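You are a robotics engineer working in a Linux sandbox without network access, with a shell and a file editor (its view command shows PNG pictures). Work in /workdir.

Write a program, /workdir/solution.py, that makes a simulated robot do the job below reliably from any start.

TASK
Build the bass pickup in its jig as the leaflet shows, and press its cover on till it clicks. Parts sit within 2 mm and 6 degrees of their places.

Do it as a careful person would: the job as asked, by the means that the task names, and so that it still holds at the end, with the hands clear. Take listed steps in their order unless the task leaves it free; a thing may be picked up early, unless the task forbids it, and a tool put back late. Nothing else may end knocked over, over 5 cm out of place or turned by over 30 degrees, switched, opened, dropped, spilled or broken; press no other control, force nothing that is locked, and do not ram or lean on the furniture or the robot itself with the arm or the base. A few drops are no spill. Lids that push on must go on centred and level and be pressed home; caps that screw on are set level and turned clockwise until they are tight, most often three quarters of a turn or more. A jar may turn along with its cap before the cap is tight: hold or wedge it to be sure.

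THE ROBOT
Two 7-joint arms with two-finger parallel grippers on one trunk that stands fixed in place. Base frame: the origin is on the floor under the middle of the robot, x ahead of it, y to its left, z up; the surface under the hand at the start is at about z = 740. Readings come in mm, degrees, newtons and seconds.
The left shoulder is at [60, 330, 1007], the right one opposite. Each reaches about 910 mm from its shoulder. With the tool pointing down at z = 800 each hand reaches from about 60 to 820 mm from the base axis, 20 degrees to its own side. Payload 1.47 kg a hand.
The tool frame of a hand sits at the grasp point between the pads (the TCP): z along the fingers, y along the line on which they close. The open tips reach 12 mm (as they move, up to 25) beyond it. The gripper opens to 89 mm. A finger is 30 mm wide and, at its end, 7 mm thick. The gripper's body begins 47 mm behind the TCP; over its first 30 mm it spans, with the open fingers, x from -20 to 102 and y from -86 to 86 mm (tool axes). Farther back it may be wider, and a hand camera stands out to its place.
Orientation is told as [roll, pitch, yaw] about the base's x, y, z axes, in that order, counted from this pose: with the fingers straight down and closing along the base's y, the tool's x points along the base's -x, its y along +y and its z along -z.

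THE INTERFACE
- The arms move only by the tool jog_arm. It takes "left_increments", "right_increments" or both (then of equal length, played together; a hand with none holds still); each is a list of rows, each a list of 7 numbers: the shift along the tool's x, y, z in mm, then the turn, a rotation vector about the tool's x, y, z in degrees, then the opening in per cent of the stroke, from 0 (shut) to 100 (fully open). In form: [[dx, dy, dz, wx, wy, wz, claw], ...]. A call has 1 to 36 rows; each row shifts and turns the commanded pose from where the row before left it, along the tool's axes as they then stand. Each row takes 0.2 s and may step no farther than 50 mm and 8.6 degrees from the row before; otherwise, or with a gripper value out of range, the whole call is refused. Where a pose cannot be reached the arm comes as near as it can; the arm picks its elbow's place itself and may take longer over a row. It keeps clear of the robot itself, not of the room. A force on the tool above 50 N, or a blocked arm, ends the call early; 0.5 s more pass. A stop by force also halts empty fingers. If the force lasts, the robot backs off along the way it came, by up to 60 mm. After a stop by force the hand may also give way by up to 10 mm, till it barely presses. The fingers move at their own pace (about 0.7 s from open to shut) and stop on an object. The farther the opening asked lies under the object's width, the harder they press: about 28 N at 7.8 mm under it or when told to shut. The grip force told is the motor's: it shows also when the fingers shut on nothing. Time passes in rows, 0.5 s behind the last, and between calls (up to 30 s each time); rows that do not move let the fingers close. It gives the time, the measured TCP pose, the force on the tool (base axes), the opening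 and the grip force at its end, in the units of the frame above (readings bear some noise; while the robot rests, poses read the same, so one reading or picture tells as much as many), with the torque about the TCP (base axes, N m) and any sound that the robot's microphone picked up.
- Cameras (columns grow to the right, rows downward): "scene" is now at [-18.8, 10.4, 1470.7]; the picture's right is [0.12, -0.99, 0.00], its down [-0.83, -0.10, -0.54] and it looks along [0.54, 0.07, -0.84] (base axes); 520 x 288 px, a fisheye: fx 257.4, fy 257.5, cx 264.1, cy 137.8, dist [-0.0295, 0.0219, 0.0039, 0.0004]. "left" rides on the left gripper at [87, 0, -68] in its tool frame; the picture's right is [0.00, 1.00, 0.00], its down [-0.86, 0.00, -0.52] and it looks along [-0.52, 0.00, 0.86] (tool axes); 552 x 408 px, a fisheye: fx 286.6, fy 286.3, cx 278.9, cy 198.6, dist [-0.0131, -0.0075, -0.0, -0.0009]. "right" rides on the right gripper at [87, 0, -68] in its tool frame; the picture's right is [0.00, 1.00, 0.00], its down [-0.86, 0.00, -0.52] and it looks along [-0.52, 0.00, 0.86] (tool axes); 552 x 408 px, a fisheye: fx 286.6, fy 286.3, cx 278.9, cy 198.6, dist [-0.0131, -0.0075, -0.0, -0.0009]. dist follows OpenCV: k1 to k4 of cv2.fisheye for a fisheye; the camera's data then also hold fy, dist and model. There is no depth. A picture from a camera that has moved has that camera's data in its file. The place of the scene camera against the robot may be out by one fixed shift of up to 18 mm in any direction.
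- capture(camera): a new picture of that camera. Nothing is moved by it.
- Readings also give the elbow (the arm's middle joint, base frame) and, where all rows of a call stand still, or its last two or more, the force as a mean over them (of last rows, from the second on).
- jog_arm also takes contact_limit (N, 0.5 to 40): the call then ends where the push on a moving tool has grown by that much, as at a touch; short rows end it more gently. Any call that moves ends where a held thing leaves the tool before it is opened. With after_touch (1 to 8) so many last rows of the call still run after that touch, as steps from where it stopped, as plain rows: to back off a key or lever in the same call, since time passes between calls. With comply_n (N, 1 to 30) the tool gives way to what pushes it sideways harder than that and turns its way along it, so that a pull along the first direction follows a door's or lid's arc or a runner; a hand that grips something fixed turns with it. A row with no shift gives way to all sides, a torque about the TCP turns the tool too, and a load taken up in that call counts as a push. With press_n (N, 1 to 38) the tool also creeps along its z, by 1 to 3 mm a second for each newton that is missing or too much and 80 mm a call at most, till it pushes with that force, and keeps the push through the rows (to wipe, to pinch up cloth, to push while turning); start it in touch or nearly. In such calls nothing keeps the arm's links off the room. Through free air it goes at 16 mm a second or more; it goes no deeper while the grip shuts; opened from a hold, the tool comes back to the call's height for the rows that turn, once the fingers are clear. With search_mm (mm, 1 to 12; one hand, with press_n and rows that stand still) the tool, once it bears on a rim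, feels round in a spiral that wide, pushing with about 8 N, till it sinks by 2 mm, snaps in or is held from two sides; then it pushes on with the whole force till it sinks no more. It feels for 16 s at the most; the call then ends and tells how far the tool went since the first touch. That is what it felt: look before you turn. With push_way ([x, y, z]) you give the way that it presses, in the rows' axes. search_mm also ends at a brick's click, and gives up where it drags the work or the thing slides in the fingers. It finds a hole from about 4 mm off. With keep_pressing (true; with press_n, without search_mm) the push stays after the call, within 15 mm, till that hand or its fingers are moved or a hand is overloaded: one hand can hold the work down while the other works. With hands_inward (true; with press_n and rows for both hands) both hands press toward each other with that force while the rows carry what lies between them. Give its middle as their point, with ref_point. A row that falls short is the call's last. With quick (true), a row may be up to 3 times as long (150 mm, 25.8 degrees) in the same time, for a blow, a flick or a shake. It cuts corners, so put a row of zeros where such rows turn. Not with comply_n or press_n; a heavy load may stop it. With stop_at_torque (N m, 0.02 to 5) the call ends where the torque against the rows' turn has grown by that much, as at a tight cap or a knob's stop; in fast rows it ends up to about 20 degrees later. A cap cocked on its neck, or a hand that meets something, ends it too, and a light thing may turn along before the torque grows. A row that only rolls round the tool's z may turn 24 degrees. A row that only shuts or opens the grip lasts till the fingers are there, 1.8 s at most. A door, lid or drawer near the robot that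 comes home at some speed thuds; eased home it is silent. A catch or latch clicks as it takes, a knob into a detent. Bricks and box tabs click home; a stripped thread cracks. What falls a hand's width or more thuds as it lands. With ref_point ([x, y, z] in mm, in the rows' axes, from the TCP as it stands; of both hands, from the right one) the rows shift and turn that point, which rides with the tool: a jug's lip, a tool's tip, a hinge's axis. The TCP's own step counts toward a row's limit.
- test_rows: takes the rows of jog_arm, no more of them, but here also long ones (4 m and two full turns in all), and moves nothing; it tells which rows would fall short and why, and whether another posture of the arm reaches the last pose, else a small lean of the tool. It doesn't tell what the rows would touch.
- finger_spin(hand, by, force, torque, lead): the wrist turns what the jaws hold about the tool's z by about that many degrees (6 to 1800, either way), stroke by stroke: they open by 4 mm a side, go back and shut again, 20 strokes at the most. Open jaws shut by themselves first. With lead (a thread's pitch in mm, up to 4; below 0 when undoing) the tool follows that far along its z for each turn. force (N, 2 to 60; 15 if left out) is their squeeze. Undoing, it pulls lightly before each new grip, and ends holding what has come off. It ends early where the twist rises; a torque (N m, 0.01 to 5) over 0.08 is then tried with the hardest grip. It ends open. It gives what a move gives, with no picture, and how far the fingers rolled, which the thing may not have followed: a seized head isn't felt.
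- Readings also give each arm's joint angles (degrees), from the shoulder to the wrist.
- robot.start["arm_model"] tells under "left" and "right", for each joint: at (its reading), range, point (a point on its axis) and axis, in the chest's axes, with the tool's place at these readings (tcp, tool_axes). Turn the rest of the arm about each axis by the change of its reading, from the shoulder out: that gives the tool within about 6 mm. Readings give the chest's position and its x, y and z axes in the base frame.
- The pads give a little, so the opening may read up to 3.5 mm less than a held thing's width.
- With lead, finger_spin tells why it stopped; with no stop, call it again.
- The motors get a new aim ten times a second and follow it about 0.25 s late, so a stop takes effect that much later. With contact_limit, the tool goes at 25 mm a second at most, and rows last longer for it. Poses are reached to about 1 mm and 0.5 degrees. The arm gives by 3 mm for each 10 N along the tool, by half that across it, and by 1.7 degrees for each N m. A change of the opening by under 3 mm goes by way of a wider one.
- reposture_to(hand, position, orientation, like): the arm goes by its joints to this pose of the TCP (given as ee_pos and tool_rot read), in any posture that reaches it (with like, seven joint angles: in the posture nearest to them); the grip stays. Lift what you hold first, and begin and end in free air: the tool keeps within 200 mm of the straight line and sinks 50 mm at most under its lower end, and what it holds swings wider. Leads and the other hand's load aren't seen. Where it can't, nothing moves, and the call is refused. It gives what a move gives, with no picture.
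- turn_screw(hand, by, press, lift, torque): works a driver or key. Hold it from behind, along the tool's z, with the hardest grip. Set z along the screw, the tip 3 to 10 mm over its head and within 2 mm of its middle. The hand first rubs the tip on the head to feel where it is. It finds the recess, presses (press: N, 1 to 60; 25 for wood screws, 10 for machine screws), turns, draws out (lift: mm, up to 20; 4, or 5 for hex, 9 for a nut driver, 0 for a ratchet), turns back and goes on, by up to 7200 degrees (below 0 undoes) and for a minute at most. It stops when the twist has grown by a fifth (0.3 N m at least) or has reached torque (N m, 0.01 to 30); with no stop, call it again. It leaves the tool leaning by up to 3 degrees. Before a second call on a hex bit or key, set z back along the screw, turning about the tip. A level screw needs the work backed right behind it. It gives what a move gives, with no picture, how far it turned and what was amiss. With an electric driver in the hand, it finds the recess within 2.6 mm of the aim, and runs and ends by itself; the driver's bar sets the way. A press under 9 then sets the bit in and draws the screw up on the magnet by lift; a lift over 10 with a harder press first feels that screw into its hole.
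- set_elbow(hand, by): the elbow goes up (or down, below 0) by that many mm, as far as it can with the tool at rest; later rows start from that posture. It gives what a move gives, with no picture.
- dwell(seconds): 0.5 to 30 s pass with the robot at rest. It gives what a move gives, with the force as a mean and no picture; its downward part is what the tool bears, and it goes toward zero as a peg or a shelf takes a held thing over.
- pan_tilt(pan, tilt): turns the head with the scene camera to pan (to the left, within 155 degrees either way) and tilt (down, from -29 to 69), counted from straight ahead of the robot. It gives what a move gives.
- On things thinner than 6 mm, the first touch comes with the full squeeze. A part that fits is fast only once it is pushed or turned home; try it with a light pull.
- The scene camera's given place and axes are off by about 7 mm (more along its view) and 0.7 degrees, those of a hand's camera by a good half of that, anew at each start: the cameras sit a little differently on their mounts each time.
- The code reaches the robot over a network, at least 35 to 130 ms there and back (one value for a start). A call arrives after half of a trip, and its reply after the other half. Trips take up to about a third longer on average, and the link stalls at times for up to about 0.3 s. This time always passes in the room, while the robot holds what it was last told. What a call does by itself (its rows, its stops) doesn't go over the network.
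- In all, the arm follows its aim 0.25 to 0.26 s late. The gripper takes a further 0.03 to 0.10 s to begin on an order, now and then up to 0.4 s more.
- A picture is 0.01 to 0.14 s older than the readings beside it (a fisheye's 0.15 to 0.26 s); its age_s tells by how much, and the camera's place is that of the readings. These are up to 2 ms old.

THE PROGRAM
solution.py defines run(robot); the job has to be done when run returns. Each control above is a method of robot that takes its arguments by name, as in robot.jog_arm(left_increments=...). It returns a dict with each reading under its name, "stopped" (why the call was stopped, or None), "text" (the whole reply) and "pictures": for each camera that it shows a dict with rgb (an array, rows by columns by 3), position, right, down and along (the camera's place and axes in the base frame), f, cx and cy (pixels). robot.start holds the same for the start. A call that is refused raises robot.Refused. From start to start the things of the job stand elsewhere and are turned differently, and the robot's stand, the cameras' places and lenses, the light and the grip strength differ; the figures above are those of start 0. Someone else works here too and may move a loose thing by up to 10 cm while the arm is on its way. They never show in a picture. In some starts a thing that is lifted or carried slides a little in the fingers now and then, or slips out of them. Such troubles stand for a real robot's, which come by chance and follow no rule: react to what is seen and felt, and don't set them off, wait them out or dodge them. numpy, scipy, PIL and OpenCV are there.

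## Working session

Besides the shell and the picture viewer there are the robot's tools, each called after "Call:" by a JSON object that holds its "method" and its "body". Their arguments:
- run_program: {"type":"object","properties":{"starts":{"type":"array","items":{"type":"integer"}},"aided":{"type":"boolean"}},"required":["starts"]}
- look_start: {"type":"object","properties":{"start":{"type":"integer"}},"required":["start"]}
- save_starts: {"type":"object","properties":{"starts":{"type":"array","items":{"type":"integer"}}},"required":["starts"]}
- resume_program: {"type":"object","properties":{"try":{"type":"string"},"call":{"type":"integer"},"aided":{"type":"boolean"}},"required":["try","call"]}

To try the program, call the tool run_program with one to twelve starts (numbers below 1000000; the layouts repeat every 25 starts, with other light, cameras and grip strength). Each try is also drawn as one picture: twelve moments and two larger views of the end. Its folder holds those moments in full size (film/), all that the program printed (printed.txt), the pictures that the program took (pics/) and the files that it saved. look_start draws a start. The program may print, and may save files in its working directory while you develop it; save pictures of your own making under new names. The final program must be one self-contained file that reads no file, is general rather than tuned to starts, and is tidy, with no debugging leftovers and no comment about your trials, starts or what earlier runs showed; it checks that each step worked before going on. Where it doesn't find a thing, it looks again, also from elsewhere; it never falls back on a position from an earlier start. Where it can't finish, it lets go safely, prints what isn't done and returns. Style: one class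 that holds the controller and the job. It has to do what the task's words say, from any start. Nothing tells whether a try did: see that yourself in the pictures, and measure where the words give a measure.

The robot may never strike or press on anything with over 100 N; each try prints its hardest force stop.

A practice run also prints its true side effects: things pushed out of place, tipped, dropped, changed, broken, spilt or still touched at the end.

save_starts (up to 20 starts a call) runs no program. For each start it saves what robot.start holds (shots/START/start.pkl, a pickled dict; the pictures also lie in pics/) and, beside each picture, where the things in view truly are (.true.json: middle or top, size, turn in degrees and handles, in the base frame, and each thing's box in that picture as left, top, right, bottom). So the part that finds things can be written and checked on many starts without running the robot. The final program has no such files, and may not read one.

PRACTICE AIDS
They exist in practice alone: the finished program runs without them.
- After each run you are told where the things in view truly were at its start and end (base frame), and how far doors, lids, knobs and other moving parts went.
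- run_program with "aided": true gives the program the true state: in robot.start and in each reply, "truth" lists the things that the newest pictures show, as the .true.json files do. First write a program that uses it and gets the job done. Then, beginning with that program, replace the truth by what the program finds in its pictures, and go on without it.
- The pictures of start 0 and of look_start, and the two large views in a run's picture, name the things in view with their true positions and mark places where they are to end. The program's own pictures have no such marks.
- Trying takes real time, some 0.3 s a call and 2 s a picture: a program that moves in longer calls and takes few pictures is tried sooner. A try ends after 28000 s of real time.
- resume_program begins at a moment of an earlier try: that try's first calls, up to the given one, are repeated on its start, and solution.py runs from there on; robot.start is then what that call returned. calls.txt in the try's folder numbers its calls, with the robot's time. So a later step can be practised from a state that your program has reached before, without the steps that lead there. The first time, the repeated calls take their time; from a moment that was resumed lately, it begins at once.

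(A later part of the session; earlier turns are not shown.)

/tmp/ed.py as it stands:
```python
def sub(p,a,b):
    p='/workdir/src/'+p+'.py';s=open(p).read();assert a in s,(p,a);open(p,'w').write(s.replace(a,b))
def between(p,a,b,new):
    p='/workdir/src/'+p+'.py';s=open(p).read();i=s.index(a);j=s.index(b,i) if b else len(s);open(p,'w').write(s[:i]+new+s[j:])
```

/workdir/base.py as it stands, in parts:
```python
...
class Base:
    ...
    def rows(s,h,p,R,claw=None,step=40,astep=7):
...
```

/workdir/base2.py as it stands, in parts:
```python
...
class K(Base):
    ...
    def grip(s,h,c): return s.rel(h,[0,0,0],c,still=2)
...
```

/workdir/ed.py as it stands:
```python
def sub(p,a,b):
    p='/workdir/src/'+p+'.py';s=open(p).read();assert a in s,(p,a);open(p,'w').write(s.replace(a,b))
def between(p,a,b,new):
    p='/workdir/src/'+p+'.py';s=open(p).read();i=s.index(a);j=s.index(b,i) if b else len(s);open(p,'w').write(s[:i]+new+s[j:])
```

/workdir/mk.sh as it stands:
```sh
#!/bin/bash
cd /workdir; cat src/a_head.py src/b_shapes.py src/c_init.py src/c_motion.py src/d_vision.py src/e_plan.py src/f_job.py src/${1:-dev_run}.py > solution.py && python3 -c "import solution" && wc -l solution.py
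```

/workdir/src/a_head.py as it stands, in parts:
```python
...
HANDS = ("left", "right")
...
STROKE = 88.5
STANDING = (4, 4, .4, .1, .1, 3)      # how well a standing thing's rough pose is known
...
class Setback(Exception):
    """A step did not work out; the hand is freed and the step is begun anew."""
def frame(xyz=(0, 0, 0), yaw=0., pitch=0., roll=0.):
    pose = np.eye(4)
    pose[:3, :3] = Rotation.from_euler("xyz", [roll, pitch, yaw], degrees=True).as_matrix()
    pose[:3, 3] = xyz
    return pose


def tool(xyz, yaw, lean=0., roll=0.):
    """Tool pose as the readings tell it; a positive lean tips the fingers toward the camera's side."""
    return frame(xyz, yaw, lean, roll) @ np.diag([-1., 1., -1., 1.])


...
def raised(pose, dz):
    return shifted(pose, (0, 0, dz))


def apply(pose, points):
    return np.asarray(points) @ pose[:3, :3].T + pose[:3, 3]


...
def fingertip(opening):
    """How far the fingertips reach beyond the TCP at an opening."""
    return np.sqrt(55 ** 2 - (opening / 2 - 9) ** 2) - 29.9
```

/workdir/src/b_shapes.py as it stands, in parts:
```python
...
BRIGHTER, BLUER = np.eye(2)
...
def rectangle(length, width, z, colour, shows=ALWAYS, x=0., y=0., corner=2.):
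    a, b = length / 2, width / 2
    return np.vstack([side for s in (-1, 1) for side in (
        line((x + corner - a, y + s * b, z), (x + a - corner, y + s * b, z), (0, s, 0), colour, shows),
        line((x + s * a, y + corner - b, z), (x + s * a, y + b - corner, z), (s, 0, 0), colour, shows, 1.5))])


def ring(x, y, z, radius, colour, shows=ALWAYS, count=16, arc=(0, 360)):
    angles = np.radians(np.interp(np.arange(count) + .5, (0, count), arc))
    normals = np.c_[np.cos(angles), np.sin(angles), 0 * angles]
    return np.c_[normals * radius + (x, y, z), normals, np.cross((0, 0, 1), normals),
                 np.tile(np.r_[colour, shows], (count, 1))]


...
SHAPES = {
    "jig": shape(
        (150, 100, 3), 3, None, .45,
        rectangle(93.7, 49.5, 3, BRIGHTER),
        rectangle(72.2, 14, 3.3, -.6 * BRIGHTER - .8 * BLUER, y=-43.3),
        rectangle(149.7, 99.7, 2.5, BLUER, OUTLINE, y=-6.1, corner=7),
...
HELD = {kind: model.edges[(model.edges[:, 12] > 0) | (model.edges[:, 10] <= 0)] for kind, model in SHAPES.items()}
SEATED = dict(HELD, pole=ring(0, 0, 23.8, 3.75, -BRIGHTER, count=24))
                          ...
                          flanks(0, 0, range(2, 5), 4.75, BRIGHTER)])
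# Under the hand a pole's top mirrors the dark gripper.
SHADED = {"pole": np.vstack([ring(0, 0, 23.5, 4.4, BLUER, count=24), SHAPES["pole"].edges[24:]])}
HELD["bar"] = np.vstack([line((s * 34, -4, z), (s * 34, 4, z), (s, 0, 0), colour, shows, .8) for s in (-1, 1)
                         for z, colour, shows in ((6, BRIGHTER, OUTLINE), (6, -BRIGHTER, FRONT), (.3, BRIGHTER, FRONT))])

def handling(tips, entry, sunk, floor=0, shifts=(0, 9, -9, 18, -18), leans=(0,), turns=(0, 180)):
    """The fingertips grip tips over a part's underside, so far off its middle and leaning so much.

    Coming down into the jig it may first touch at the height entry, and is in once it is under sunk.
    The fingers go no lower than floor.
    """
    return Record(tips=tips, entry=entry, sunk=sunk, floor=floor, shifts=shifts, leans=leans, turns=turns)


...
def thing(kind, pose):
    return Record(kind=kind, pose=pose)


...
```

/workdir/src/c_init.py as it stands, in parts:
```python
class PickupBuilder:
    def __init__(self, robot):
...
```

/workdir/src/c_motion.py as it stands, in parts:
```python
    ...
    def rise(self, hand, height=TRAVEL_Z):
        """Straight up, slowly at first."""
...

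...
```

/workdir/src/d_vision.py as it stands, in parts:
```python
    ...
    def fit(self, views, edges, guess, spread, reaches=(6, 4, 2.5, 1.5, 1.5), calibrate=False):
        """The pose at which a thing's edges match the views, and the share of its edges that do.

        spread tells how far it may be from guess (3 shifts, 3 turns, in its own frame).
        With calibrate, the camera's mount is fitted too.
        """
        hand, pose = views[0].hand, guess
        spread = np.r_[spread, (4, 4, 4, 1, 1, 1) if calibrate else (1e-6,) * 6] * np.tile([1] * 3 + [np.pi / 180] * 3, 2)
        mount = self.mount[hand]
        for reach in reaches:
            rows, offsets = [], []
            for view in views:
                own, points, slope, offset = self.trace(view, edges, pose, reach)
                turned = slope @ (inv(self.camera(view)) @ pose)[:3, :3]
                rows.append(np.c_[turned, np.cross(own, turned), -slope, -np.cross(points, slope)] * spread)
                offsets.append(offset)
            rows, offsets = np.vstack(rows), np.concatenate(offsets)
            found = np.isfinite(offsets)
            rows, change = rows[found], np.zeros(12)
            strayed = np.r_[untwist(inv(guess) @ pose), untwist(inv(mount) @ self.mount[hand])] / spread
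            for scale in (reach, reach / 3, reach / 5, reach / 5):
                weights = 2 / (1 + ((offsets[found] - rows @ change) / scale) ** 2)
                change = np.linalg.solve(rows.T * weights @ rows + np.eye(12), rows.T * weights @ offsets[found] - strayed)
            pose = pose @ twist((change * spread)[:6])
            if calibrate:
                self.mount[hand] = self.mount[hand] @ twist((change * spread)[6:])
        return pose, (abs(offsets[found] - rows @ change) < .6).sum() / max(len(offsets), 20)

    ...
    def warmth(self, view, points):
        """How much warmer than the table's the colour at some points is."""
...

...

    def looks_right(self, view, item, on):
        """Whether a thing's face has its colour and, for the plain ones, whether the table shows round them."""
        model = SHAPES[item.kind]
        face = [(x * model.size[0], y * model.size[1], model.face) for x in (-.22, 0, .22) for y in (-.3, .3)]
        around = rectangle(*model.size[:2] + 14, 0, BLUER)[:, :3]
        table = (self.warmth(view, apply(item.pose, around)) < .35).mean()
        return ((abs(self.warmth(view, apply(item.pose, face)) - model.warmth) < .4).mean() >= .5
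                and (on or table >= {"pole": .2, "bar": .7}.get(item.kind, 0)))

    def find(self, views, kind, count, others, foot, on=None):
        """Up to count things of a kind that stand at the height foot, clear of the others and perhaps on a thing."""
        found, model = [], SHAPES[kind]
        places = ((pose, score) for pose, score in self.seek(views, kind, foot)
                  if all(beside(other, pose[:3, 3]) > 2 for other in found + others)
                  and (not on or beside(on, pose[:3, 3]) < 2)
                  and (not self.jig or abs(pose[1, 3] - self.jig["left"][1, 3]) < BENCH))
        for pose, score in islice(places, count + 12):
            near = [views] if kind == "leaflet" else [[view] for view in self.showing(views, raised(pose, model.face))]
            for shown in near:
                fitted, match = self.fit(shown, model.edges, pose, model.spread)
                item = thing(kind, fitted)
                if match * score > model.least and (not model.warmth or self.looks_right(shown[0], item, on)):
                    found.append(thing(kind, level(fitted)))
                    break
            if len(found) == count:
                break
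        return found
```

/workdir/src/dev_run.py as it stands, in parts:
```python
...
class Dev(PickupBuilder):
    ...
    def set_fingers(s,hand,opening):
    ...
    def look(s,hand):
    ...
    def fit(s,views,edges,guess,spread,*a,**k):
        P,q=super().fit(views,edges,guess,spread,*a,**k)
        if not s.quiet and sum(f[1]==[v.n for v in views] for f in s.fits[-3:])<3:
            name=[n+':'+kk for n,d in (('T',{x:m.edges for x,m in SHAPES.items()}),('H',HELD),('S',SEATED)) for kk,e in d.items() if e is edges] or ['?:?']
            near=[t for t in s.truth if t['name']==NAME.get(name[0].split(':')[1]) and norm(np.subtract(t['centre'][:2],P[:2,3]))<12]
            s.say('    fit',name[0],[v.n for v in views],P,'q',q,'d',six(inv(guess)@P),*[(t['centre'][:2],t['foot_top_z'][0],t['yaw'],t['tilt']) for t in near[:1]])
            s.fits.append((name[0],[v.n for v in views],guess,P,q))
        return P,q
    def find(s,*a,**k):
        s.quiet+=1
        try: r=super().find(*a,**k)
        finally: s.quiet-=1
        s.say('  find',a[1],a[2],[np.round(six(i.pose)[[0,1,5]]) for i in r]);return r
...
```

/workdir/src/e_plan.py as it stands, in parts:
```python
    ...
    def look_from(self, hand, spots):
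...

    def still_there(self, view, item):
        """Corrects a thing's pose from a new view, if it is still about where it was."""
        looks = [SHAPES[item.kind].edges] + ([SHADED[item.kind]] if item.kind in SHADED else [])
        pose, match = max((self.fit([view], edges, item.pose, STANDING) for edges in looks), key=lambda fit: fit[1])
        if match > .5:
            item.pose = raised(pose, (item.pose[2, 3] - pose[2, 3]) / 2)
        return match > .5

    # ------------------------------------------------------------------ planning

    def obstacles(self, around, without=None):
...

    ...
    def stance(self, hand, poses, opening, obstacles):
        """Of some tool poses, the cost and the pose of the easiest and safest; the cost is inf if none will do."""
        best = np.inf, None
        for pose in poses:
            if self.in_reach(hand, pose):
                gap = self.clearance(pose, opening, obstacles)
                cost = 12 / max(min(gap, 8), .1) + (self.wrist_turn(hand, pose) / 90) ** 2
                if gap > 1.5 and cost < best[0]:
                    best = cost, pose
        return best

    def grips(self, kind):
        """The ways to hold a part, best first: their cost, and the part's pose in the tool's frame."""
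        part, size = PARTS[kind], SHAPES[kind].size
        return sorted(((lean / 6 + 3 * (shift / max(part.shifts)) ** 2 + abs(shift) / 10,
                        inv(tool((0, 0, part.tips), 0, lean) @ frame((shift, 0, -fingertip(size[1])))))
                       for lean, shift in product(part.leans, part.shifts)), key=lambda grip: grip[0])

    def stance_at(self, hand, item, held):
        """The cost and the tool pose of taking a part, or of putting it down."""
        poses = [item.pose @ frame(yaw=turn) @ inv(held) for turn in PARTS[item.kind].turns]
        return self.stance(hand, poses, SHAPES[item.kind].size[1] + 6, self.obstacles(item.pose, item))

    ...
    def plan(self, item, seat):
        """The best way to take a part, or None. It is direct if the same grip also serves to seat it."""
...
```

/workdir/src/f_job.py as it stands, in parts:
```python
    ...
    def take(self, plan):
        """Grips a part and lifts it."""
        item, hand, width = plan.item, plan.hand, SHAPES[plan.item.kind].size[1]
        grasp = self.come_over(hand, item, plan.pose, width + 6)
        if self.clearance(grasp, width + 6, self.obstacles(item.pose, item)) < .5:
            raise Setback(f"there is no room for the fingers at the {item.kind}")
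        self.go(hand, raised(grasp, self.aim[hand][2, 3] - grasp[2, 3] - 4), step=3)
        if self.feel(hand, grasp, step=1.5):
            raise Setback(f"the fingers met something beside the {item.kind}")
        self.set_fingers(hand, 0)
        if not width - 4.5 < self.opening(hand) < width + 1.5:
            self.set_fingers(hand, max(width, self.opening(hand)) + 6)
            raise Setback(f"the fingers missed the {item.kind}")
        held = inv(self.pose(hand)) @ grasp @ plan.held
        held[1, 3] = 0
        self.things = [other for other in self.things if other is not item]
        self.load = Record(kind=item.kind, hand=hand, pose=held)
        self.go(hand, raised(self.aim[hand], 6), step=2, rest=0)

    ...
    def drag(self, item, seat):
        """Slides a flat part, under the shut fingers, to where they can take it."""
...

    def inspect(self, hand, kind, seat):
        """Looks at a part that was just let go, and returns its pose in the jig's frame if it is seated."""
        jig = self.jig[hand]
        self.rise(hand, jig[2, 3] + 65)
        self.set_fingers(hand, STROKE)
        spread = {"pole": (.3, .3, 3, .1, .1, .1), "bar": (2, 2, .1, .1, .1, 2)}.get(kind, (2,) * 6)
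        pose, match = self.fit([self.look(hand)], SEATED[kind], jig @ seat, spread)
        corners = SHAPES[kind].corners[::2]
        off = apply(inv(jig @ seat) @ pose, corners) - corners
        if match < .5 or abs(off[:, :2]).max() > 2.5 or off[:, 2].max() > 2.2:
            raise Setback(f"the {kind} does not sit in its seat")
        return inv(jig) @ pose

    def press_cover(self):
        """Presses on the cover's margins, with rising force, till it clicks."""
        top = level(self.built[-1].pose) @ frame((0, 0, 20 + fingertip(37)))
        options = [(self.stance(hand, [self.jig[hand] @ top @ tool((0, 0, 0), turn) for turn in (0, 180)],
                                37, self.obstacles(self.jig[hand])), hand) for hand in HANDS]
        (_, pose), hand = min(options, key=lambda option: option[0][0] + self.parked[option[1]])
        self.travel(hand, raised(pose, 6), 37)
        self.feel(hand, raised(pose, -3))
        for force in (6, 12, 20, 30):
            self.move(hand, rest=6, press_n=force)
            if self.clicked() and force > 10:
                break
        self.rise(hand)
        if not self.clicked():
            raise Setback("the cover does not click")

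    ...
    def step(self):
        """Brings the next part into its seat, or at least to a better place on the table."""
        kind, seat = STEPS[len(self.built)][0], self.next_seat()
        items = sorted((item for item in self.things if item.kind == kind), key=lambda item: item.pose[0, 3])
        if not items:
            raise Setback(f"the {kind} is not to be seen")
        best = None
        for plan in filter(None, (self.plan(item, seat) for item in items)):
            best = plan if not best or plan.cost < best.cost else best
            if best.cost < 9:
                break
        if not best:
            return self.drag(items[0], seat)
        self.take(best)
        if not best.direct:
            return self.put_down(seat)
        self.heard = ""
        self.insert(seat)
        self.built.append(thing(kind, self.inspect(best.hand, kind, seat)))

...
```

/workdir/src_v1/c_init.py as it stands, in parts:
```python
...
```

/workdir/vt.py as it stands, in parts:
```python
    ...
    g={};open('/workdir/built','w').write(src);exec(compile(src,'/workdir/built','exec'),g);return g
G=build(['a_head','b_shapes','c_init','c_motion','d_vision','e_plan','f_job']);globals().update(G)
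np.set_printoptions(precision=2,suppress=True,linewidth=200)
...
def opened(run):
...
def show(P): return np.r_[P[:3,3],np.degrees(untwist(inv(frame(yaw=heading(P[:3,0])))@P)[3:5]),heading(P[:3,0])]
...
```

View /workdir/v/a.png

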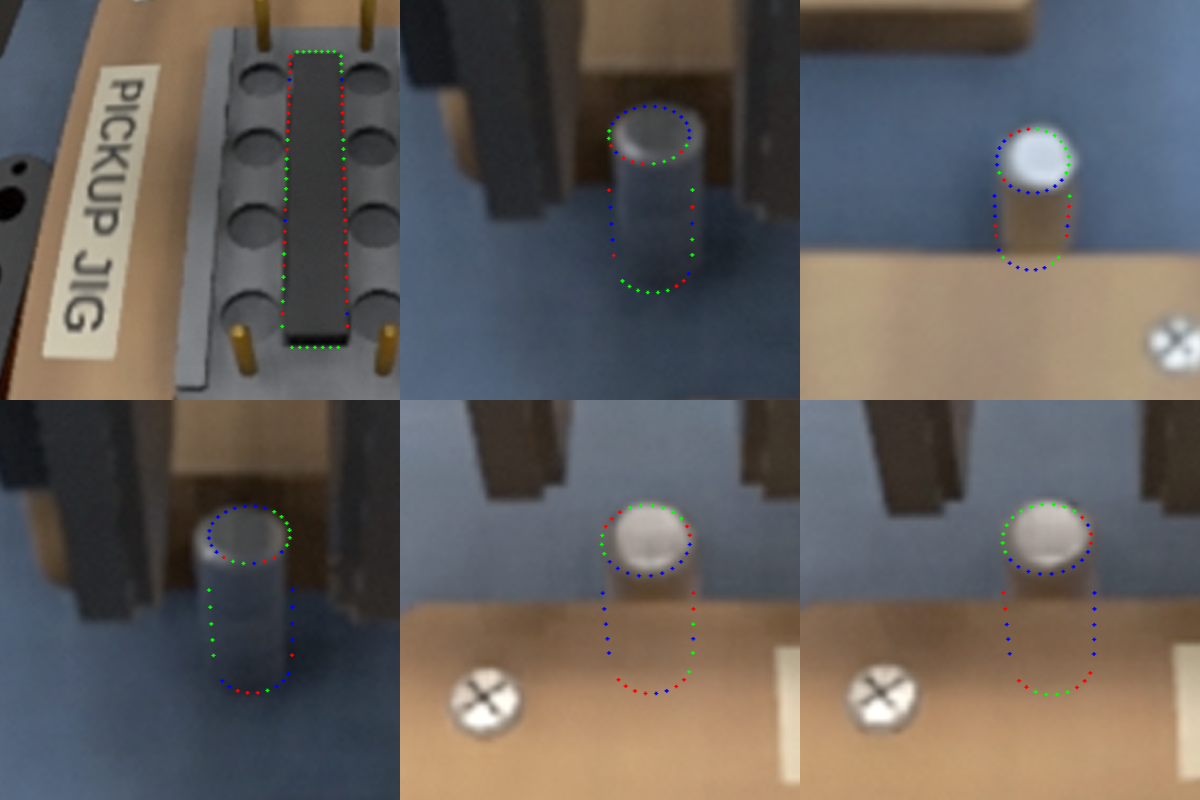

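```bash
cd /workdir; python3 - <<'E'
from ed import *
sub('b_shapes','''# Under the hand a pole's top mirrors the dark gripper.
SHADED = {"pole": np.vstack([ring(0, 0, 23.5, 4.4, BLUER, count=24), SHAPES["pole"].edges[24:]])}
''','')
sub('b_shapes','''

def handling(''','''# From close by, a pole's top may mirror the dark gripper and its foot may be hidden.
LOOKS = {kind: [model.edges] for kind, model in SHAPES.items()}
LOOKS["pole"] += [np.vstack([ring(0, 0, 23.5, 4.4, BLUER, count=24), SHAPES["pole"].edges[24:]]), SEATED["pole"]]


def handling(''')
between('e_plan','    def still_there(','    # ------------------------------------------------------------------ planning','''    def still_there(self, view, item):
        """Corrects a thing's pose from a new view, if it is still about where it was."""
        for edges in LOOKS[item.kind]:
            pose, match = self.fit([view], edges, item.pose, STANDING)
            if match > .65:
                item.pose = raised(pose, (item.pose[2, 3] - pose[2, 3]) / 2)
                return True
        return item.kind == "pole" and self.has_colour(view, item)

''')
between('d_vision','    def looks_right(','    def find(','''    def has_colour(self, view, item):
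        model = SHAPES[item.kind]
        face = [(x * model.size[0], y * model.size[1], model.face) for x in (-.22, 0, .22) for y in (-.3, .3)]
        return (abs(self.warmth(view, apply(item.pose, face)) - model.warmth) < .4).mean() >= .5

    def stands_free(self, view, item):
        """Whether enough table shows round a thing of a plain shape to tell it from a shadow or a glint."""
        around = rectangle(*SHAPES[item.kind].size[:2] + 14, 0, BLUER)[:, :3]
        return (self.warmth(view, apply(item.pose, around)) < .35).mean() >= {"pole": .2, "bar": .7}.get(item.kind, 0)

''')
sub('d_vision','''                if match * score > model.least and (not model.warmth or self.looks_right(shown[0], item, on)):
''','''                if match * score > model.least and (not model.warmth or self.has_colour(shown[0], item)
                                                    and (on or self.stands_free(shown[0], item))):
''')
sub('d_vision','''        return pose, (abs(offsets[found] - rows @ change) < .6).sum() / max(len(offsets), 20)''','''        near = np.maximum(.6, .4 * norm(rows[:, :3] / spread[:3], axis=1))
        return pose, (abs(offsets[found] - rows @ change) < near).sum() / max(len(offsets), 20)''')
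between('e_plan','        return sorted(((lean','    def stance_at(','''        grips = []
        for lean, shift in product(part.leans, part.shifts):
            pads = frame((shift + lean / 16, 0, -fingertip(size[1])))
            grips.append((lean / 6 + 3 * (shift / max(part.shifts)) ** 2 + abs(shift) / 10,
                          inv(tool((0, 0, part.tips), 0, lean) @ pads)))
        return sorted(grips, key=lambda grip: grip[0])

''')
sub('e_plan','if gap > 1.5 and cost','if gap > .9 and cost')
sub('f_job','self.obstacles(item.pose, item)) < .5:','self.obstacles(item.pose, item)) < 0:')
sub('f_job','''        if not best:
            return self.drag(items[0], seat)
''','''        if not best and kind == "pole":
            raise Setback("no pole is in the fingers' reach")
        if not best:
            return self.drag(items[0], seat)
''')
between('f_job','    def inspect(','    def press_cover(','''    def inspect(self, hand, kind, seat):
        """Looks, if need be from several sides, whether a part is seated; returns its pose in the jig's frame."""
        jig, corners = self.jig[hand], SHAPES[kind].corners[::2]
        spread = {"pole": (.3, .3, 3, .1, .1, .1), "bar": (2, 2, .1, .1, .1, 2)}.get(kind, (2,) * 6)
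        self.rise(hand, jig[2, 3] + 65)
        self.set_fingers(hand, STROKE)
        for aside in (None, -60, 60):
            views = self.look_from(hand, [(apply(jig @ seat, (aside, 0, 150)), 0, 25)]) if aside else [self.look(hand)]
            for view in views:
                pose, match = self.fit([view], SEATED[kind], jig @ seat, spread)
                off = apply(inv(jig @ seat) @ pose, corners) - corners
                if match > .5 and abs(off[:, :2]).max() < 2.5 and off[:, 2].max() < 2.2:
                    return inv(jig) @ pose
        raise Setback(f"the {kind} does not sit in its seat")

''')
sub('dev_run',"('H',HELD),('S',SEATED))","('H',HELD),('S',SEATED),('D',{'pole':LOOKS['pole'][1]}))")
E
./mk.sh; cat > t.py <<'E'
from vt import *
b,V,F=opened('021_start25')
f=[f for f in F if 'S:bar' in f[0]][-1];print(b.fit([V[f[1][0]]],SEATED['bar'],f[2],(2,2,.1,.1,.1,2))[1])
for r,ns in (('021_start32',(48,57,67)),('021_start34',(74,84))):
    b,V,F=opened(r)
    for n in ns:
        f=[f for f in F if f[1]==[n]][0];it=thing('pole',f[2])
        print(n,[round(b.fit([V[n]],e,f[2],STANDING)[1],2) for e in LOOKS['pole']],b.still_there(V[n],it),show(it.pose))
# planner on poles all round the jig
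import collections
for J in ((575,110),(675,110),(675,10),(675,-40),(625,60),(575,-40)):
  for lf in (130,170):
    b.jig={h:frame((*J,759),-90) for h in HANDS};b.parked={h:False for h in HANDS};b.load=None
    base=[thing('jig',b.jig['left']),thing('holder',frame((J[0]+10,J[1]-190,740),90)),thing('leaflet',frame((J[0]+lf,J[1],740),-90))]
    out=[]
    for p in [(49.2,y) for y in(-70,0,70)]+[(-61.2,0),(0,80.2),(0,-80.2),(40,-80.2),(55,-190),(90,-150),(100,20),(115,-60),(115,-250),(90,-370),(90,120)]:
        it=thing('pole',frame((J[0]+p[0],J[1]+p[1],740)));b.things=base+[it]
        pl=b.plan(it,frame((28.5,11.5,2)))
        out.append('--' if not pl else '%s%.0f'%(pl.hand[0],pl.cost))
    print(J,lf,*out)
E
time python3 t.py
```

```text
1070 solution.py
0.5571428571428572
48 [np.float64(0.56), np.float64(0.42), np.float64(0.46)] True [547.47  23.   739.96   0.    -0.     0.18]
57 [np.float64(0.49), np.float64(0.3), np.float64(0.88)] True [546.67  23.26 739.94   0.    -0.    -0.07]
67 [np.float64(0.51), np.float64(0.44), np.float64(0.58)] True [548.51  22.66 739.95   0.01  -0.     0.16]
74 [np.float64(0.6), np.float64(0.33), np.float64(0.88)] True [613.    62.03 740.46   0.    -0.     0.08]
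84 [np.float64(0.56), np.float64(0.44), np.float64(0.88)] True [612.66  62.11 740.44  -0.     0.    -0.2 ]
(575, 110) 130 l14 l14 l14 l11 l12 r12 r12 l6 r7 l8 l9 r8 r3 l7
(575, 110) 170 l11 l11 l11 l11 l12 r12 r12 l6 r4 l4 l6 r4 r3 l4
(675, 110) 130 l14 l14 l14 l11 l12 l12 l14 r10 r7 l8 l9 r8 r5 l7
(675, 110) 170 l14 l14 l11 l11 l12 l12 l14 r10 l6 l5 l6 r6 r5 l5
(675, 10) 130 r14 l14 l14 l11 l12 r12 r12 r6 r7 l8 r9 r8 r3 l7
(675, 10) 170 r14 l14 l14 l11 l12 r12 r12 r6 r5 l6 r6 r6 r3 l5
(675, -40) 130 r14 r14 l18 r11 l13 r12 r12 r6 r7 r8 r9 r8 r4 l7
(675, -40) 170 r14 r14 l18 r11 l13 r12 r12 r6 r5 r6 r6 r6 r4 l5
(625, 60) 130 r14 l14 l14 l11 l12 l12 l12 r6 r7 l8 r9 r8 r3 l7
(625, 60) 170 r11 l11 l11 l11 l12 l12 l12 r6 r4 l5 r6 r4 r3 l4
(575, -40) 130 r14 r14 l14 r11 r12 l11 r12 r6 r7 r8 r9 r6 r3 l7
(575, -40) 170 r11 r11 l11 r11 r12 l11 r12 r6 r4 r3 r6 r4 r3 l4
real	1m25.507s
user	1m21.660s
sys	0m2.105s
```

```bash
cd /workdir && ls && ls src && wc -l src/*.py solution.py && cat mk.sh lg.sh && ls runs | tail -20
```

```text
ba1.py
ba2.py
base.py
base2.py
built
crop.py
data.py
ed.py
ef.py
fd.py
geo.py
head.tmp
keep.pkl
lg.sh
m1.py
m2.py
m3.py
m4.py
mk.sh
mont.py
pics
pr.sh
runs
sh.py
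shots
solution.py
src
src_v1
start0
t.py
t2.py
v
vt.py
a_head.py
b_shapes.py
c_init.py
c_motion.py
d_vision.py
dev_collect.py
dev_init.py
dev_run.py
e_plan.py
f_job.py
    87 src/a_head.py
   144 src/b_shapes.py
    19 src/c_init.py
   145 src/c_motion.py
   181 src/d_vision.py
    33 src/dev_collect.py
    13 src/dev_init.py
    82 src/dev_run.py
   155 src/e_plan.py
   257 src/f_job.py
  1070 solution.py
  2186 total
#!/bin/bash
cd /workdir; cat src/a_head.py src/b_shapes.py src/c_init.py src/c_motion.py src/d_vision.py src/e_plan.py src/f_job.py src/${1:-dev_run}.py > solution.py && python3 -c "import solution" && wc -l solution.py
#!/bin/bash
# short log of a run
for d in /workdir/runs/$1*; do echo "== $d"; grep -E "SETBACK|~~|!!|drag|put_down|survey|Traceback|Error|right_up|nudge" $d/log.txt | cut -c1-${2:-200}; done
016_start27
016_start28
016_start29
016_start30
016_start31
016_start32
016_start33
016_start34
016_start35
016_start36
017_start26
018_start26
019_start26
020_start25
020_start32
020_start34
021_start25
021_start30
021_start32
021_start34
```

```bash
cd /workdir && cat src/a_head.py src/b_shapes.py src/c_init.py src/c_motion.py
```

```text
"""Builds the bass pickup in its jig: baseplate, ferrite bar, two coils, eight poles, cover.

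Lengths are in mm and angles in degrees. A pose is a 4 x 4 matrix. A part's own frame has its origin
in the middle of its underside, x along its length and z up; the jig's lies in the floor of its pocket.
"""
from contextlib import suppress
from itertools import islice, product
from types import SimpleNamespace as Record

import cv2
import numpy as np
from numpy.linalg import inv, norm
from scipy.ndimage import gaussian_filter1d
from scipy.spatial.transform import Rotation

HANDS = ("left", "right")
SHOULDER = {"left": np.array([60., 330., 1007.]), "right": np.array([60., -330., 1007.])}
PARK = {"left": (380, 420, 1000), "right": (380, -420, 1000)}
TABLE = 740.
TRAVEL_Z = 855.                       # the TCP crosses the table no lower than this
REACH = 637.                          # from the shoulder to the wrist
STROKE = 88.5
STANDING = (4, 4, .4, .1, .1, 3)      # how well a standing thing's rough pose is known
BENCH = 500.                          # the work lies no farther than this to either side of the jig
SCATTER = np.diag([.5] * 3 + [np.radians(.2)] * 3) ** 2       # of the tool about its commanded pose


class Setback(Exception):
    """A step did not work out; the hand is freed and the step is begun anew."""


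def frame(xyz=(0, 0, 0), yaw=0., pitch=0., roll=0.):
    pose = np.eye(4)
    pose[:3, :3] = Rotation.from_euler("xyz", [roll, pitch, yaw], degrees=True).as_matrix()
    pose[:3, 3] = xyz
    return pose


def tool(xyz, yaw, lean=0., roll=0.):
    """Tool pose as the readings tell it; a positive lean tips the fingers toward the camera's side."""
    return frame(xyz, yaw, lean, roll) @ np.diag([-1., 1., -1., 1.])


def twist(v):
    """The pose of a shift and a rotation vector (radians)."""
    pose = np.eye(4)
    pose[:3, :3] = Rotation.from_rotvec(v[3:]).as_matrix()
    pose[:3, 3] = v[:3]
    return pose


def untwist(pose):
    return np.r_[pose[:3, 3], Rotation.from_matrix(pose[:3, :3]).as_rotvec()]


def shifted(pose, by):
    return frame(by) @ pose


def raised(pose, dz):
    return shifted(pose, (0, 0, dz))


def apply(pose, points):
    return np.asarray(points) @ pose[:3, :3].T + pose[:3, 3]


def heading(v):
    return np.degrees(np.arctan2(v[1], v[0]))


def wrap(angle, period=360.):
    return (angle + period / 2) % period - period / 2


def level(pose):
    return frame(pose[:3, 3], heading(pose[:3, 0]))


def apart(a, b):
    """Level distance between two poses."""
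    return norm(a[:2, 3] - b[:2, 3])


def fingertip(opening):
    """How far the fingertips reach beyond the TCP at an opening."""
    return np.sqrt(55 ** 2 - (opening / 2 - 9) ** 2) - 29.9
# An edge model has a row for each edge point: place, normal, tangent, the change of colour along the
# normal (brighter, bluer), and the range of the cosine between normal and viewer in which it shows.
ALWAYS, NEVER, OUTLINE, FLANK, FRONT = (-2, 2), (0, 0), (-2, -.02), (-.13, .13), (.35, 2)
BRIGHTER, BLUER = np.eye(2)
COLOUR_AXES = np.array([[.35, .45, .2], [-1, 0, 1]])
POLE_GRID = [(x, y) for y in (11.5, -11.5) for x in (-28.5, -9.5, 9.5, 28.5)]


def line(a, b, normal, colour, shows=ALWAYS, spacing=2.5):
    length = norm(np.subtract(b, a))
    points = np.linspace(a, b, int(length / spacing) + 2)
    return np.c_[points, np.tile(np.r_[normal, np.subtract(b, a) / length, colour, shows], (len(points), 1))]


def rectangle(length, width, z, colour, shows=ALWAYS, x=0., y=0., corner=2.):
    a, b = length / 2, width / 2
    return np.vstack([side for s in (-1, 1) for side in (
        line((x + corner - a, y + s * b, z), (x + a - corner, y + s * b, z), (0, s, 0), colour, shows),
        line((x + s * a, y + corner - b, z), (x + s * a, y + b - corner, z), (s, 0, 0), colour, shows, 1.5))])


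def ring(x, y, z, radius, colour, shows=ALWAYS, count=16, arc=(0, 360)):
    angles = np.radians(np.interp(np.arange(count) + .5, (0, count), arc))
    normals = np.c_[np.cos(angles), np.sin(angles), 0 * angles]
    return np.c_[normals * radius + (x, y, z), normals, np.cross((0, 0, 1), normals),
                 np.tile(np.r_[colour, shows], (count, 1))]


def flanks(x, y, heights, radius, colour):
    edges = np.vstack([ring(x, y, z, radius, colour, FLANK, 24) for z in heights])
    edges[:, 6:9] = 0, 0, 1
    return edges


def shape(size, face, warmth, least, *edges, yaws=range(0, 180, 5), spread=STANDING):
    """A thing is sought at the given yaws by the edges at the height face, and must score at least least.

    warmth is how much warmer than the table's that face's colour is. Edges that never show mark obstacles.
    """
    edges = np.vstack(edges)
    return Record(size=np.array(size), face=face, warmth=warmth, least=least, yaws=yaws, spread=spread,
                  corners=np.array(list(product((-.5, .5), (-.5, .5), (0, 1)))) * size,
                  solid=edges[:, :3], edges=edges[edges[:, 11] < edges[:, 12]])


WOOD, CREAM, GREY = 2.15, 1.3, .83
POSTS = list(product((-38.5, 38.5), (-11.5, 11.5)))
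SHAPES = {
    "jig": shape(
        (150, 100, 3), 3, None, .45,
        rectangle(93.7, 49.5, 3, BRIGHTER),
        rectangle(72.2, 14, 3.3, -.6 * BRIGHTER - .8 * BLUER, y=-43.3),
        rectangle(149.7, 99.7, 2.5, BLUER, OUTLINE, y=-6.1, corner=7),
        rectangle(150, 100, 3, BLUER, NEVER, y=-6), yaws=range(-132, -47, 4), spread=(12, 12, 5, 1, 1, 8)),
    "leaflet": shape(
        (420, 0, 265), 0, None, .2,
        line((-207, 0, 0), (207, 0, 0), (0, -1, 0), BLUER - BRIGHTER, spacing=5),
        *[line((s * 210, 1, 2), (s * 210, 38, 82), (s, 0, 0), BLUER - BRIGHTER) for s in (-1, 1)],
        *[line((-215, .46 * z - 6, z), (215, .46 * z - 6, z), (0, -1, 0), BLUER, NEVER, 12) for z in range(0, 270, 15)],
        yaws=range(-120, -59, 2), spread=(16, 16, .4, .4, .4, 12)),
    "holder": shape((150, 76, 14), 14, WOOD, .55, rectangle(149.5, 75.5, 14, BLUER, OUTLINE, corner=5)),
    "rest": shape(
        (96, 44, 14), 4, WOOD, .65,
        rectangle(95.7, 43.7, 4.5, BLUER, OUTLINE, corner=4),
        *[rectangle(7, 30, 14, BLUER, NEVER, x=x) for x in (-21, 21)]),
    "baseplate": shape(
        (92, 48, 21), 5, GREY, .38,
        *[ring(x, y, 5, 5.45, BRIGHTER, count=13, arc=np.sign(y) * np.array((-55, 235))) for x, y in POLE_GRID],
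        *[line((x - 4, s * 6.1, 5), (x + 4, s * 6.1, 5), (0, s, 0), BRIGHTER) for x in (-19, 0, 19) for s in (-1, 1)],
        *[line((s * 34.8, -4, 5), (s * 34.8, 4, 5), (s, 0, 0), BRIGHTER, spacing=1.2) for s in (-1, 1)],
        *[line((-41, s * 23.4, 7.7), (41, s * 23.4, 7.7), (0, s, 0), BLUER, OUTLINE) for s in (-1, 1)],
        *[line((s * 45.7, -16, 5), (s * 45.7, 16, 5), (s, 0, 0), BLUER, OUTLINE) for s in (-1, 1)],
        *[flanks(x, y, range(9, 19, 2), 2.1, BLUER) for x, y in POSTS],
        *[ring(x, y, 21, 1.5, BLUER, NEVER, 4) for x, y in POSTS], rectangle(92, 48, 8, BLUER, NEVER)),
    "bar": shape(
        (68, 11, 6), 6, GREY, .45,
        rectangle(68, 11.2, 6, BRIGHTER, OUTLINE, corner=1.5), rectangle(68, 11.2, .3, BRIGHTER, FRONT, corner=1.5)),
    "coil": shape(
        (86, 22, 13), 13, GREY, .36,
        *[ring(x, 0, 13, 5.05, BRIGHTER) for x, _ in POLE_GRID[:4]],
        *[ring(x, 0, 13, 2.1, BRIGHTER, count=8) for x in (-38.5, 38.5)],
        *[line((-31, s * 11, 13), (31, s * 11, 13), (0, s, 0), .6 * (BLUER + BRIGHTER), OUTLINE) for s in (-1, 1)],
        *[ring(s * 32, 0, 13, 11, .6 * (BLUER + BRIGHTER), OUTLINE, 12, (-90 * s, 180 - 90 * s)) for s in (-1, 1)]),
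    "pole": shape(
        (9.5, 9.5, 24), 24, GREY, .5,
        ring(0, 0, 23.8, 3.75, -BRIGHTER, count=24), ring(0, 0, 23.5, 4.75, BRIGHTER, NEVER),
        flanks(0, 0, range(3, 18, 3), 4.8, BRIGHTER), ring(0, 0, .8, 4.7, BRIGHTER, FRONT, 24), yaws=[0]),
    "cover": shape(
        (97, 53, 20), 20, CREAM, .5,
        *[ring(x, y, 20, 5.25, BRIGHTER) for x, y in POLE_GRID],
        rectangle(97, 53, 19.7, -BRIGHTER, OUTLINE, corner=6), rectangle(97, 53, 20, BRIGHTER, NEVER)),
}
# The edges that show away from the table: in the fingers, and in the jig.
HELD = {kind: model.edges[(model.edges[:, 12] > 0) | (model.edges[:, 10] <= 0)] for kind, model in SHAPES.items()}
SEATED = dict(HELD, pole=ring(0, 0, 23.8, 3.75, -BRIGHTER, count=24))
HELD["pole"] = np.vstack([ring(0, 0, 24, 3.85, -BRIGHTER, FRONT, 40), ring(0, 0, .8, 4.7, BRIGHTER, FRONT, 40),
                          flanks(0, 0, range(2, 5), 4.75, BRIGHTER)])
HELD["bar"] = np.vstack([line((s * 34, -4, z), (s * 34, 4, z), (s, 0, 0), colour, shows, .8) for s in (-1, 1)
                         for z, colour, shows in ((6, BRIGHTER, OUTLINE), (6, -BRIGHTER, FRONT), (.3, BRIGHTER, FRONT))])
# From close by, a pole's top may mirror the dark gripper and its foot may be hidden.
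LOOKS = {kind: [model.edges] for kind, model in SHAPES.items()}
LOOKS["pole"] += [np.vstack([ring(0, 0, 23.5, 4.4, BLUER, count=24), SHAPES["pole"].edges[24:]]), SEATED["pole"]]


def handling(tips, entry, sunk, floor=0, shifts=(0, 9, -9, 18, -18), leans=(0,), turns=(0, 180)):
    """The fingertips grip tips over a part's underside, so far off its middle and leaning so much.

    Coming down into the jig it may first touch at the height entry, and is in once it is under sunk.
    The fingers go no lower than floor.
    """
    return Record(tips=tips, entry=entry, sunk=sunk, floor=floor, shifts=shifts, leans=leans, turns=turns)


PARTS = {
    "baseplate": handling(3.2, 3, 1.6),
    "bar": handling(2.7, 5, 3.7, shifts=(0, 9, -9)),
    "coil": handling(8.5, 21, 17),
    "pole": handling(17, 21, 17.5, 27, (0, 5, -5, 9, -9, 12, -12), (0, 10, 20, 28), range(0, 360, 15)),
    "cover": handling(10, 26, 6.3),
}
# The leaflet's order, with each part's seat over the pocket's floor.
STEPS = ([("baseplate", (0, 0, 0)), ("bar", (0, 0, 2)), ("coil", (0, 11.5, 8)), ("coil", (0, -11.5, 8))]
         + [("pole", (x, y, 2)) for x, y in POLE_GRID] + [("cover", (0, 0, 5))])
JIG_FLOOR = 19.                       # over the table
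# Where, in turn, a part is tried round its seat.
FEELING = [(0, 0), (0, 0)] + [(r * x, .7 * r * y) for r in (1, 2)
                              for x, y in ((1, 0), (-1, 0), (0, 1), (0, -1), (1, 1), (-1, -1), (1, -1), (-1, 1))]


def thing(kind, pose):
    return Record(kind=kind, pose=pose)


def body(item):
    """The middle of a thing's footprint, and its size."""
    return item.pose @ frame((0, -6 * (item.kind == "jig"), 0)), SHAPES[item.kind].size


def beside(item, points):
    """How far points lie outside a thing's footprint."""
    pose, size = body(item)
    return (abs(apply(inv(pose), points)[..., :2]) - size[:2] / 2).max(-1)


class PickupBuilder:
    def __init__(self, robot):
        self.robot = robot
        self.readings = dict(robot.start)
        self.heard = ""
        self.aim, self.doubt, self.mount = {}, {}, {}
        self.claw = {hand: 100. for hand in HANDS}
        self.parked = {hand: False for hand in HANDS}
        self.jig = {}                 # as each arm reckons it
        self.things = []              # all that stands on the table
        self.built = []               # the seated parts, in the jig's frame
        self.load = None              # the part in the fingers: its kind, the hand, its pose in the tool's frame
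        self.surveyed = []            # the views of the last survey
        for hand in HANDS:
            self.forget_aim(hand, 1)
            picture, camera = robot.start["pictures"][hand], frame(robot.start["pictures"][hand]["position"])
            camera[:3, :3] = Rotation.from_matrix(np.c_[picture["right"], picture["down"], picture["along"]]).as_matrix()
            self.mount[hand] = inv(self.pose(hand)) @ camera

    # ------------------------------------------------------------------ motion

    def call(self, control, **arguments):
        reply = getattr(self.robot, control)(**arguments)
        self.readings.update(reply)
        self.heard += str(reply.get("heard", ""))
        return reply

    def pose(self, hand):
        roll, pitch, yaw = self.readings[hand + "_tool_rot"]
        return tool(self.readings[hand + "_ee_pos"], yaw, pitch, roll)

    def opening(self, hand):
        return self.readings[hand + "_opening"]

    def forget_aim(self, hand, doubt):
        self.aim[hand], self.doubt[hand] = self.pose(hand), SCATTER * doubt

    def correct_aim(self, hand):
        """Kalman update of the commanded pose, about which the arm's joints stick and slip."""
        aim, pose, doubt = self.aim[hand], self.pose(hand), self.doubt[hand]
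        miss = np.r_[pose[:3, 3] - aim[:3, 3], untwist(pose @ inv(aim))[3:]]
        if norm(miss[:3]) > 4:
            return self.forget_aim(hand, 2)
        gain = doubt @ inv(doubt + SCATTER)
        change = gain @ miss
        self.aim[hand] = twist(np.r_[0, 0, 0, change[3:]]) @ aim
        self.aim[hand][:3, 3] = aim[:3, 3] + change[:3]
        self.doubt[hand] = doubt - gain @ doubt

    def move(self, hand, *path, opening=None, step=40., rest=1, **options):
        """Takes the tool straight through the poses of path. Returns why it stopped short, or None."""
        if opening is not None:
            self.claw[hand] = float(np.clip(100 * opening / STROKE, 0, 100))
        rows, aims = [], [self.aim[hand]]
        for goal in path:
            origin = aims[-1]
            way = untwist(inv(origin) @ goal)
            count = int(max(1, np.ceil(norm(way[:3]) / step), np.ceil(np.degrees(norm(way[3:])) / 7)))
            for i in range(1, count + 1):
                row = untwist(inv(aims[-1]) @ origin @ twist(way * i / count))
                row = np.round(np.r_[row[:3], np.degrees(row[3:])], 1)
                rows.append(row.tolist() + [self.claw[hand]])
                aims.append(aims[-1] @ twist(np.r_[row[:3], np.radians(row[3:])]))
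        rows += [[0.] * 6 + [self.claw[hand]]] * rest
        for first in range(0, len(rows), 36):
            reply = self.call("jog_arm", **{hand + "_increments": rows[first:first + 36]}, **options)
            stop = reply["stopped"] or next((key for key in reply if "out of reach" in key), None)
            if stop:
                break
        lever = np.eye(6)
        lever[:3, 3:] = np.cross(aims[-1][:3, 3] - aims[0][:3, 3], np.eye(3))
        self.doubt[hand] = lever @ self.doubt[hand] @ lever.T + SCATTER / 500
        self.aim[hand] = aims[-1]
        if stop or "press_n" in options:
            self.forget_aim(hand, 1 if stop else 30)
        elif norm(reply[hand + "_wrist_force"]) < 3:
            self.correct_aim(hand)
        return stop

    def go(self, hand, *path, **options):
        """A move through free air: any stop is a setback."""
        stop = self.move(hand, *path, **options)
        if stop:
            raise Setback(stop)

    def feel(self, hand, goal, limit=3., step=1.):
        """Goes gently toward goal and tells whether something was touched on the way."""
        stop = self.move(hand, goal, step=step, rest=0, contact_limit=limit)
        if stop and "as much as was asked" not in stop:
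            raise Setback(stop)
        return bool(stop)

    def set_fingers(self, hand, opening):
        self.move(hand, opening=opening, rest=3)

    def rise(self, hand, height=TRAVEL_Z):
        """Straight up, slowly at first."""
        for dz, step in ((8, 2), (np.inf, 25)):
            dz = min(dz, height - self.aim[hand][2, 3])
            if dz > 1:
                if self.move(hand, raised(self.aim[hand], dz), step=step, rest=0):
                    self.go(hand, raised(self.aim[hand], min(dz, max(0, height - self.aim[hand][2, 3]))), step=step)

    def wrist_turn(self, hand, pose):
        """The tool's yaw, counted from the one that puts the camera straight away from the shoulder."""
        return wrap(heading(pose[:3, 1]) + 90 - heading(pose[:3, 3] - SHOULDER[hand]))

    def stretch(self, hand, pose):
        """How far the wrist is from the shoulder at a tool pose."""
        flange = pose[:3, 3] - 247 * pose[:3, 2]
        inward = SHOULDER[hand] - flange
        inward = inward - pose[:3, 2] * (inward @ pose[:3, 2])
        return norm(flange + 76 * inward / norm(inward) - SHOULDER[hand])

    def in_reach(self, hand, pose):
        return abs(self.wrist_turn(hand, pose)) < 130 and all(
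            200 < self.stretch(hand, raised(pose, dz)) < REACH for dz in (0, max(0, TRAVEL_Z - pose[2, 3])))

    def drawn_in(self, hand, pose):
        """A tool pose, drawn toward the shoulder till it is in reach and clear of the leaflet."""
        leaflet = [apply(item.pose, SHAPES[item.kind].solid) for item in self.things if item.kind == "leaflet"]
        inward = apply(frame(yaw=heading(SHOULDER[hand] - pose[:3, 3])), (4, 0, 0))
        while self.stretch(hand, pose) > REACH or (leaflet and self.clearance(pose, 0, leaflet[0]) < 1.5):
            pose = shifted(pose, inward)
        return pose

    def aloft(self, hand, pose):
        """A tool pose, raised to where the fingers or their load may cross the table."""
        height = TRAVEL_Z
        if self.load and self.load.hand == hand:
            underside = apply(pose @ self.load.pose, SHAPES[self.load.kind].corners)[:, 2].min()
            near_jig = np.clip((190 - apart(pose, self.jig[hand])) / 40, 0, 1)
            height = pose[2, 3] - underside + self.table(hand) + 36 + 20 * near_jig
        return raised(pose, max(0, height - pose[2, 3]))

    def travel(self, hand, goal, opening=None):
        """Over the table to goal, with the other arm parked and the wrist turning the way that it can."""
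        self.park(HANDS[hand == "left"])
        self.parked[hand] = False
        if apart(self.aim[hand], goal) > 12 or norm(untwist(inv(self.aim[hand]) @ goal)[3:]) > .2:
            self.rise(hand, self.aloft(hand, self.aim[hand])[2, 3])
            ends = self.aim[hand], goal
            yaws = [self.wrist_turn(hand, end) + heading(end[:3, 3] - SHOULDER[hand]) + 180 for end in ends]
            leans = [untwist(inv(tool((0, 0, 0), yaw)) @ end)[3:] for yaw, end in zip(yaws, ends)]
            count = int(max(norm(ends[1][:3, 3] - ends[0][:3, 3]) / 33, abs(yaws[1] - yaws[0]) / 6.3,
                            np.degrees(norm(leans[1] - leans[0])) / 5)) + 1
            path = [tool((1 - t) * ends[0][:3, 3] + t * ends[1][:3, 3], (1 - t) * yaws[0] + t * yaws[1])
                    @ twist(np.r_[0, 0, 0, (1 - t) * leans[0] + t * leans[1]])
                    for t in np.arange(1, count + 1) / count]
            path = [self.drawn_in(hand, self.aloft(hand, pose)) for pose in path]
            self.go(hand, *path, opening=opening, rest=2)
            if np.allclose(path[-1], goal, atol=.01):
                return
        self.go(hand, goal, opening=opening, step=20, rest=2)

    def park(self, hand):
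        """Puts the arm aside, elbow up and wrist in the middle of its range."""
        if self.parked[hand]:
            return
        self.rise(hand, TRAVEL_Z + 20)
        self.call("reposture_to", hand=hand, position=list(PARK[hand]), orientation=[0, 0, 180],
                  like=[-16, -27, 0, 137, 0, 70, -16])
        self.forget_aim(hand, 1)
        self.parked[hand] = True
```

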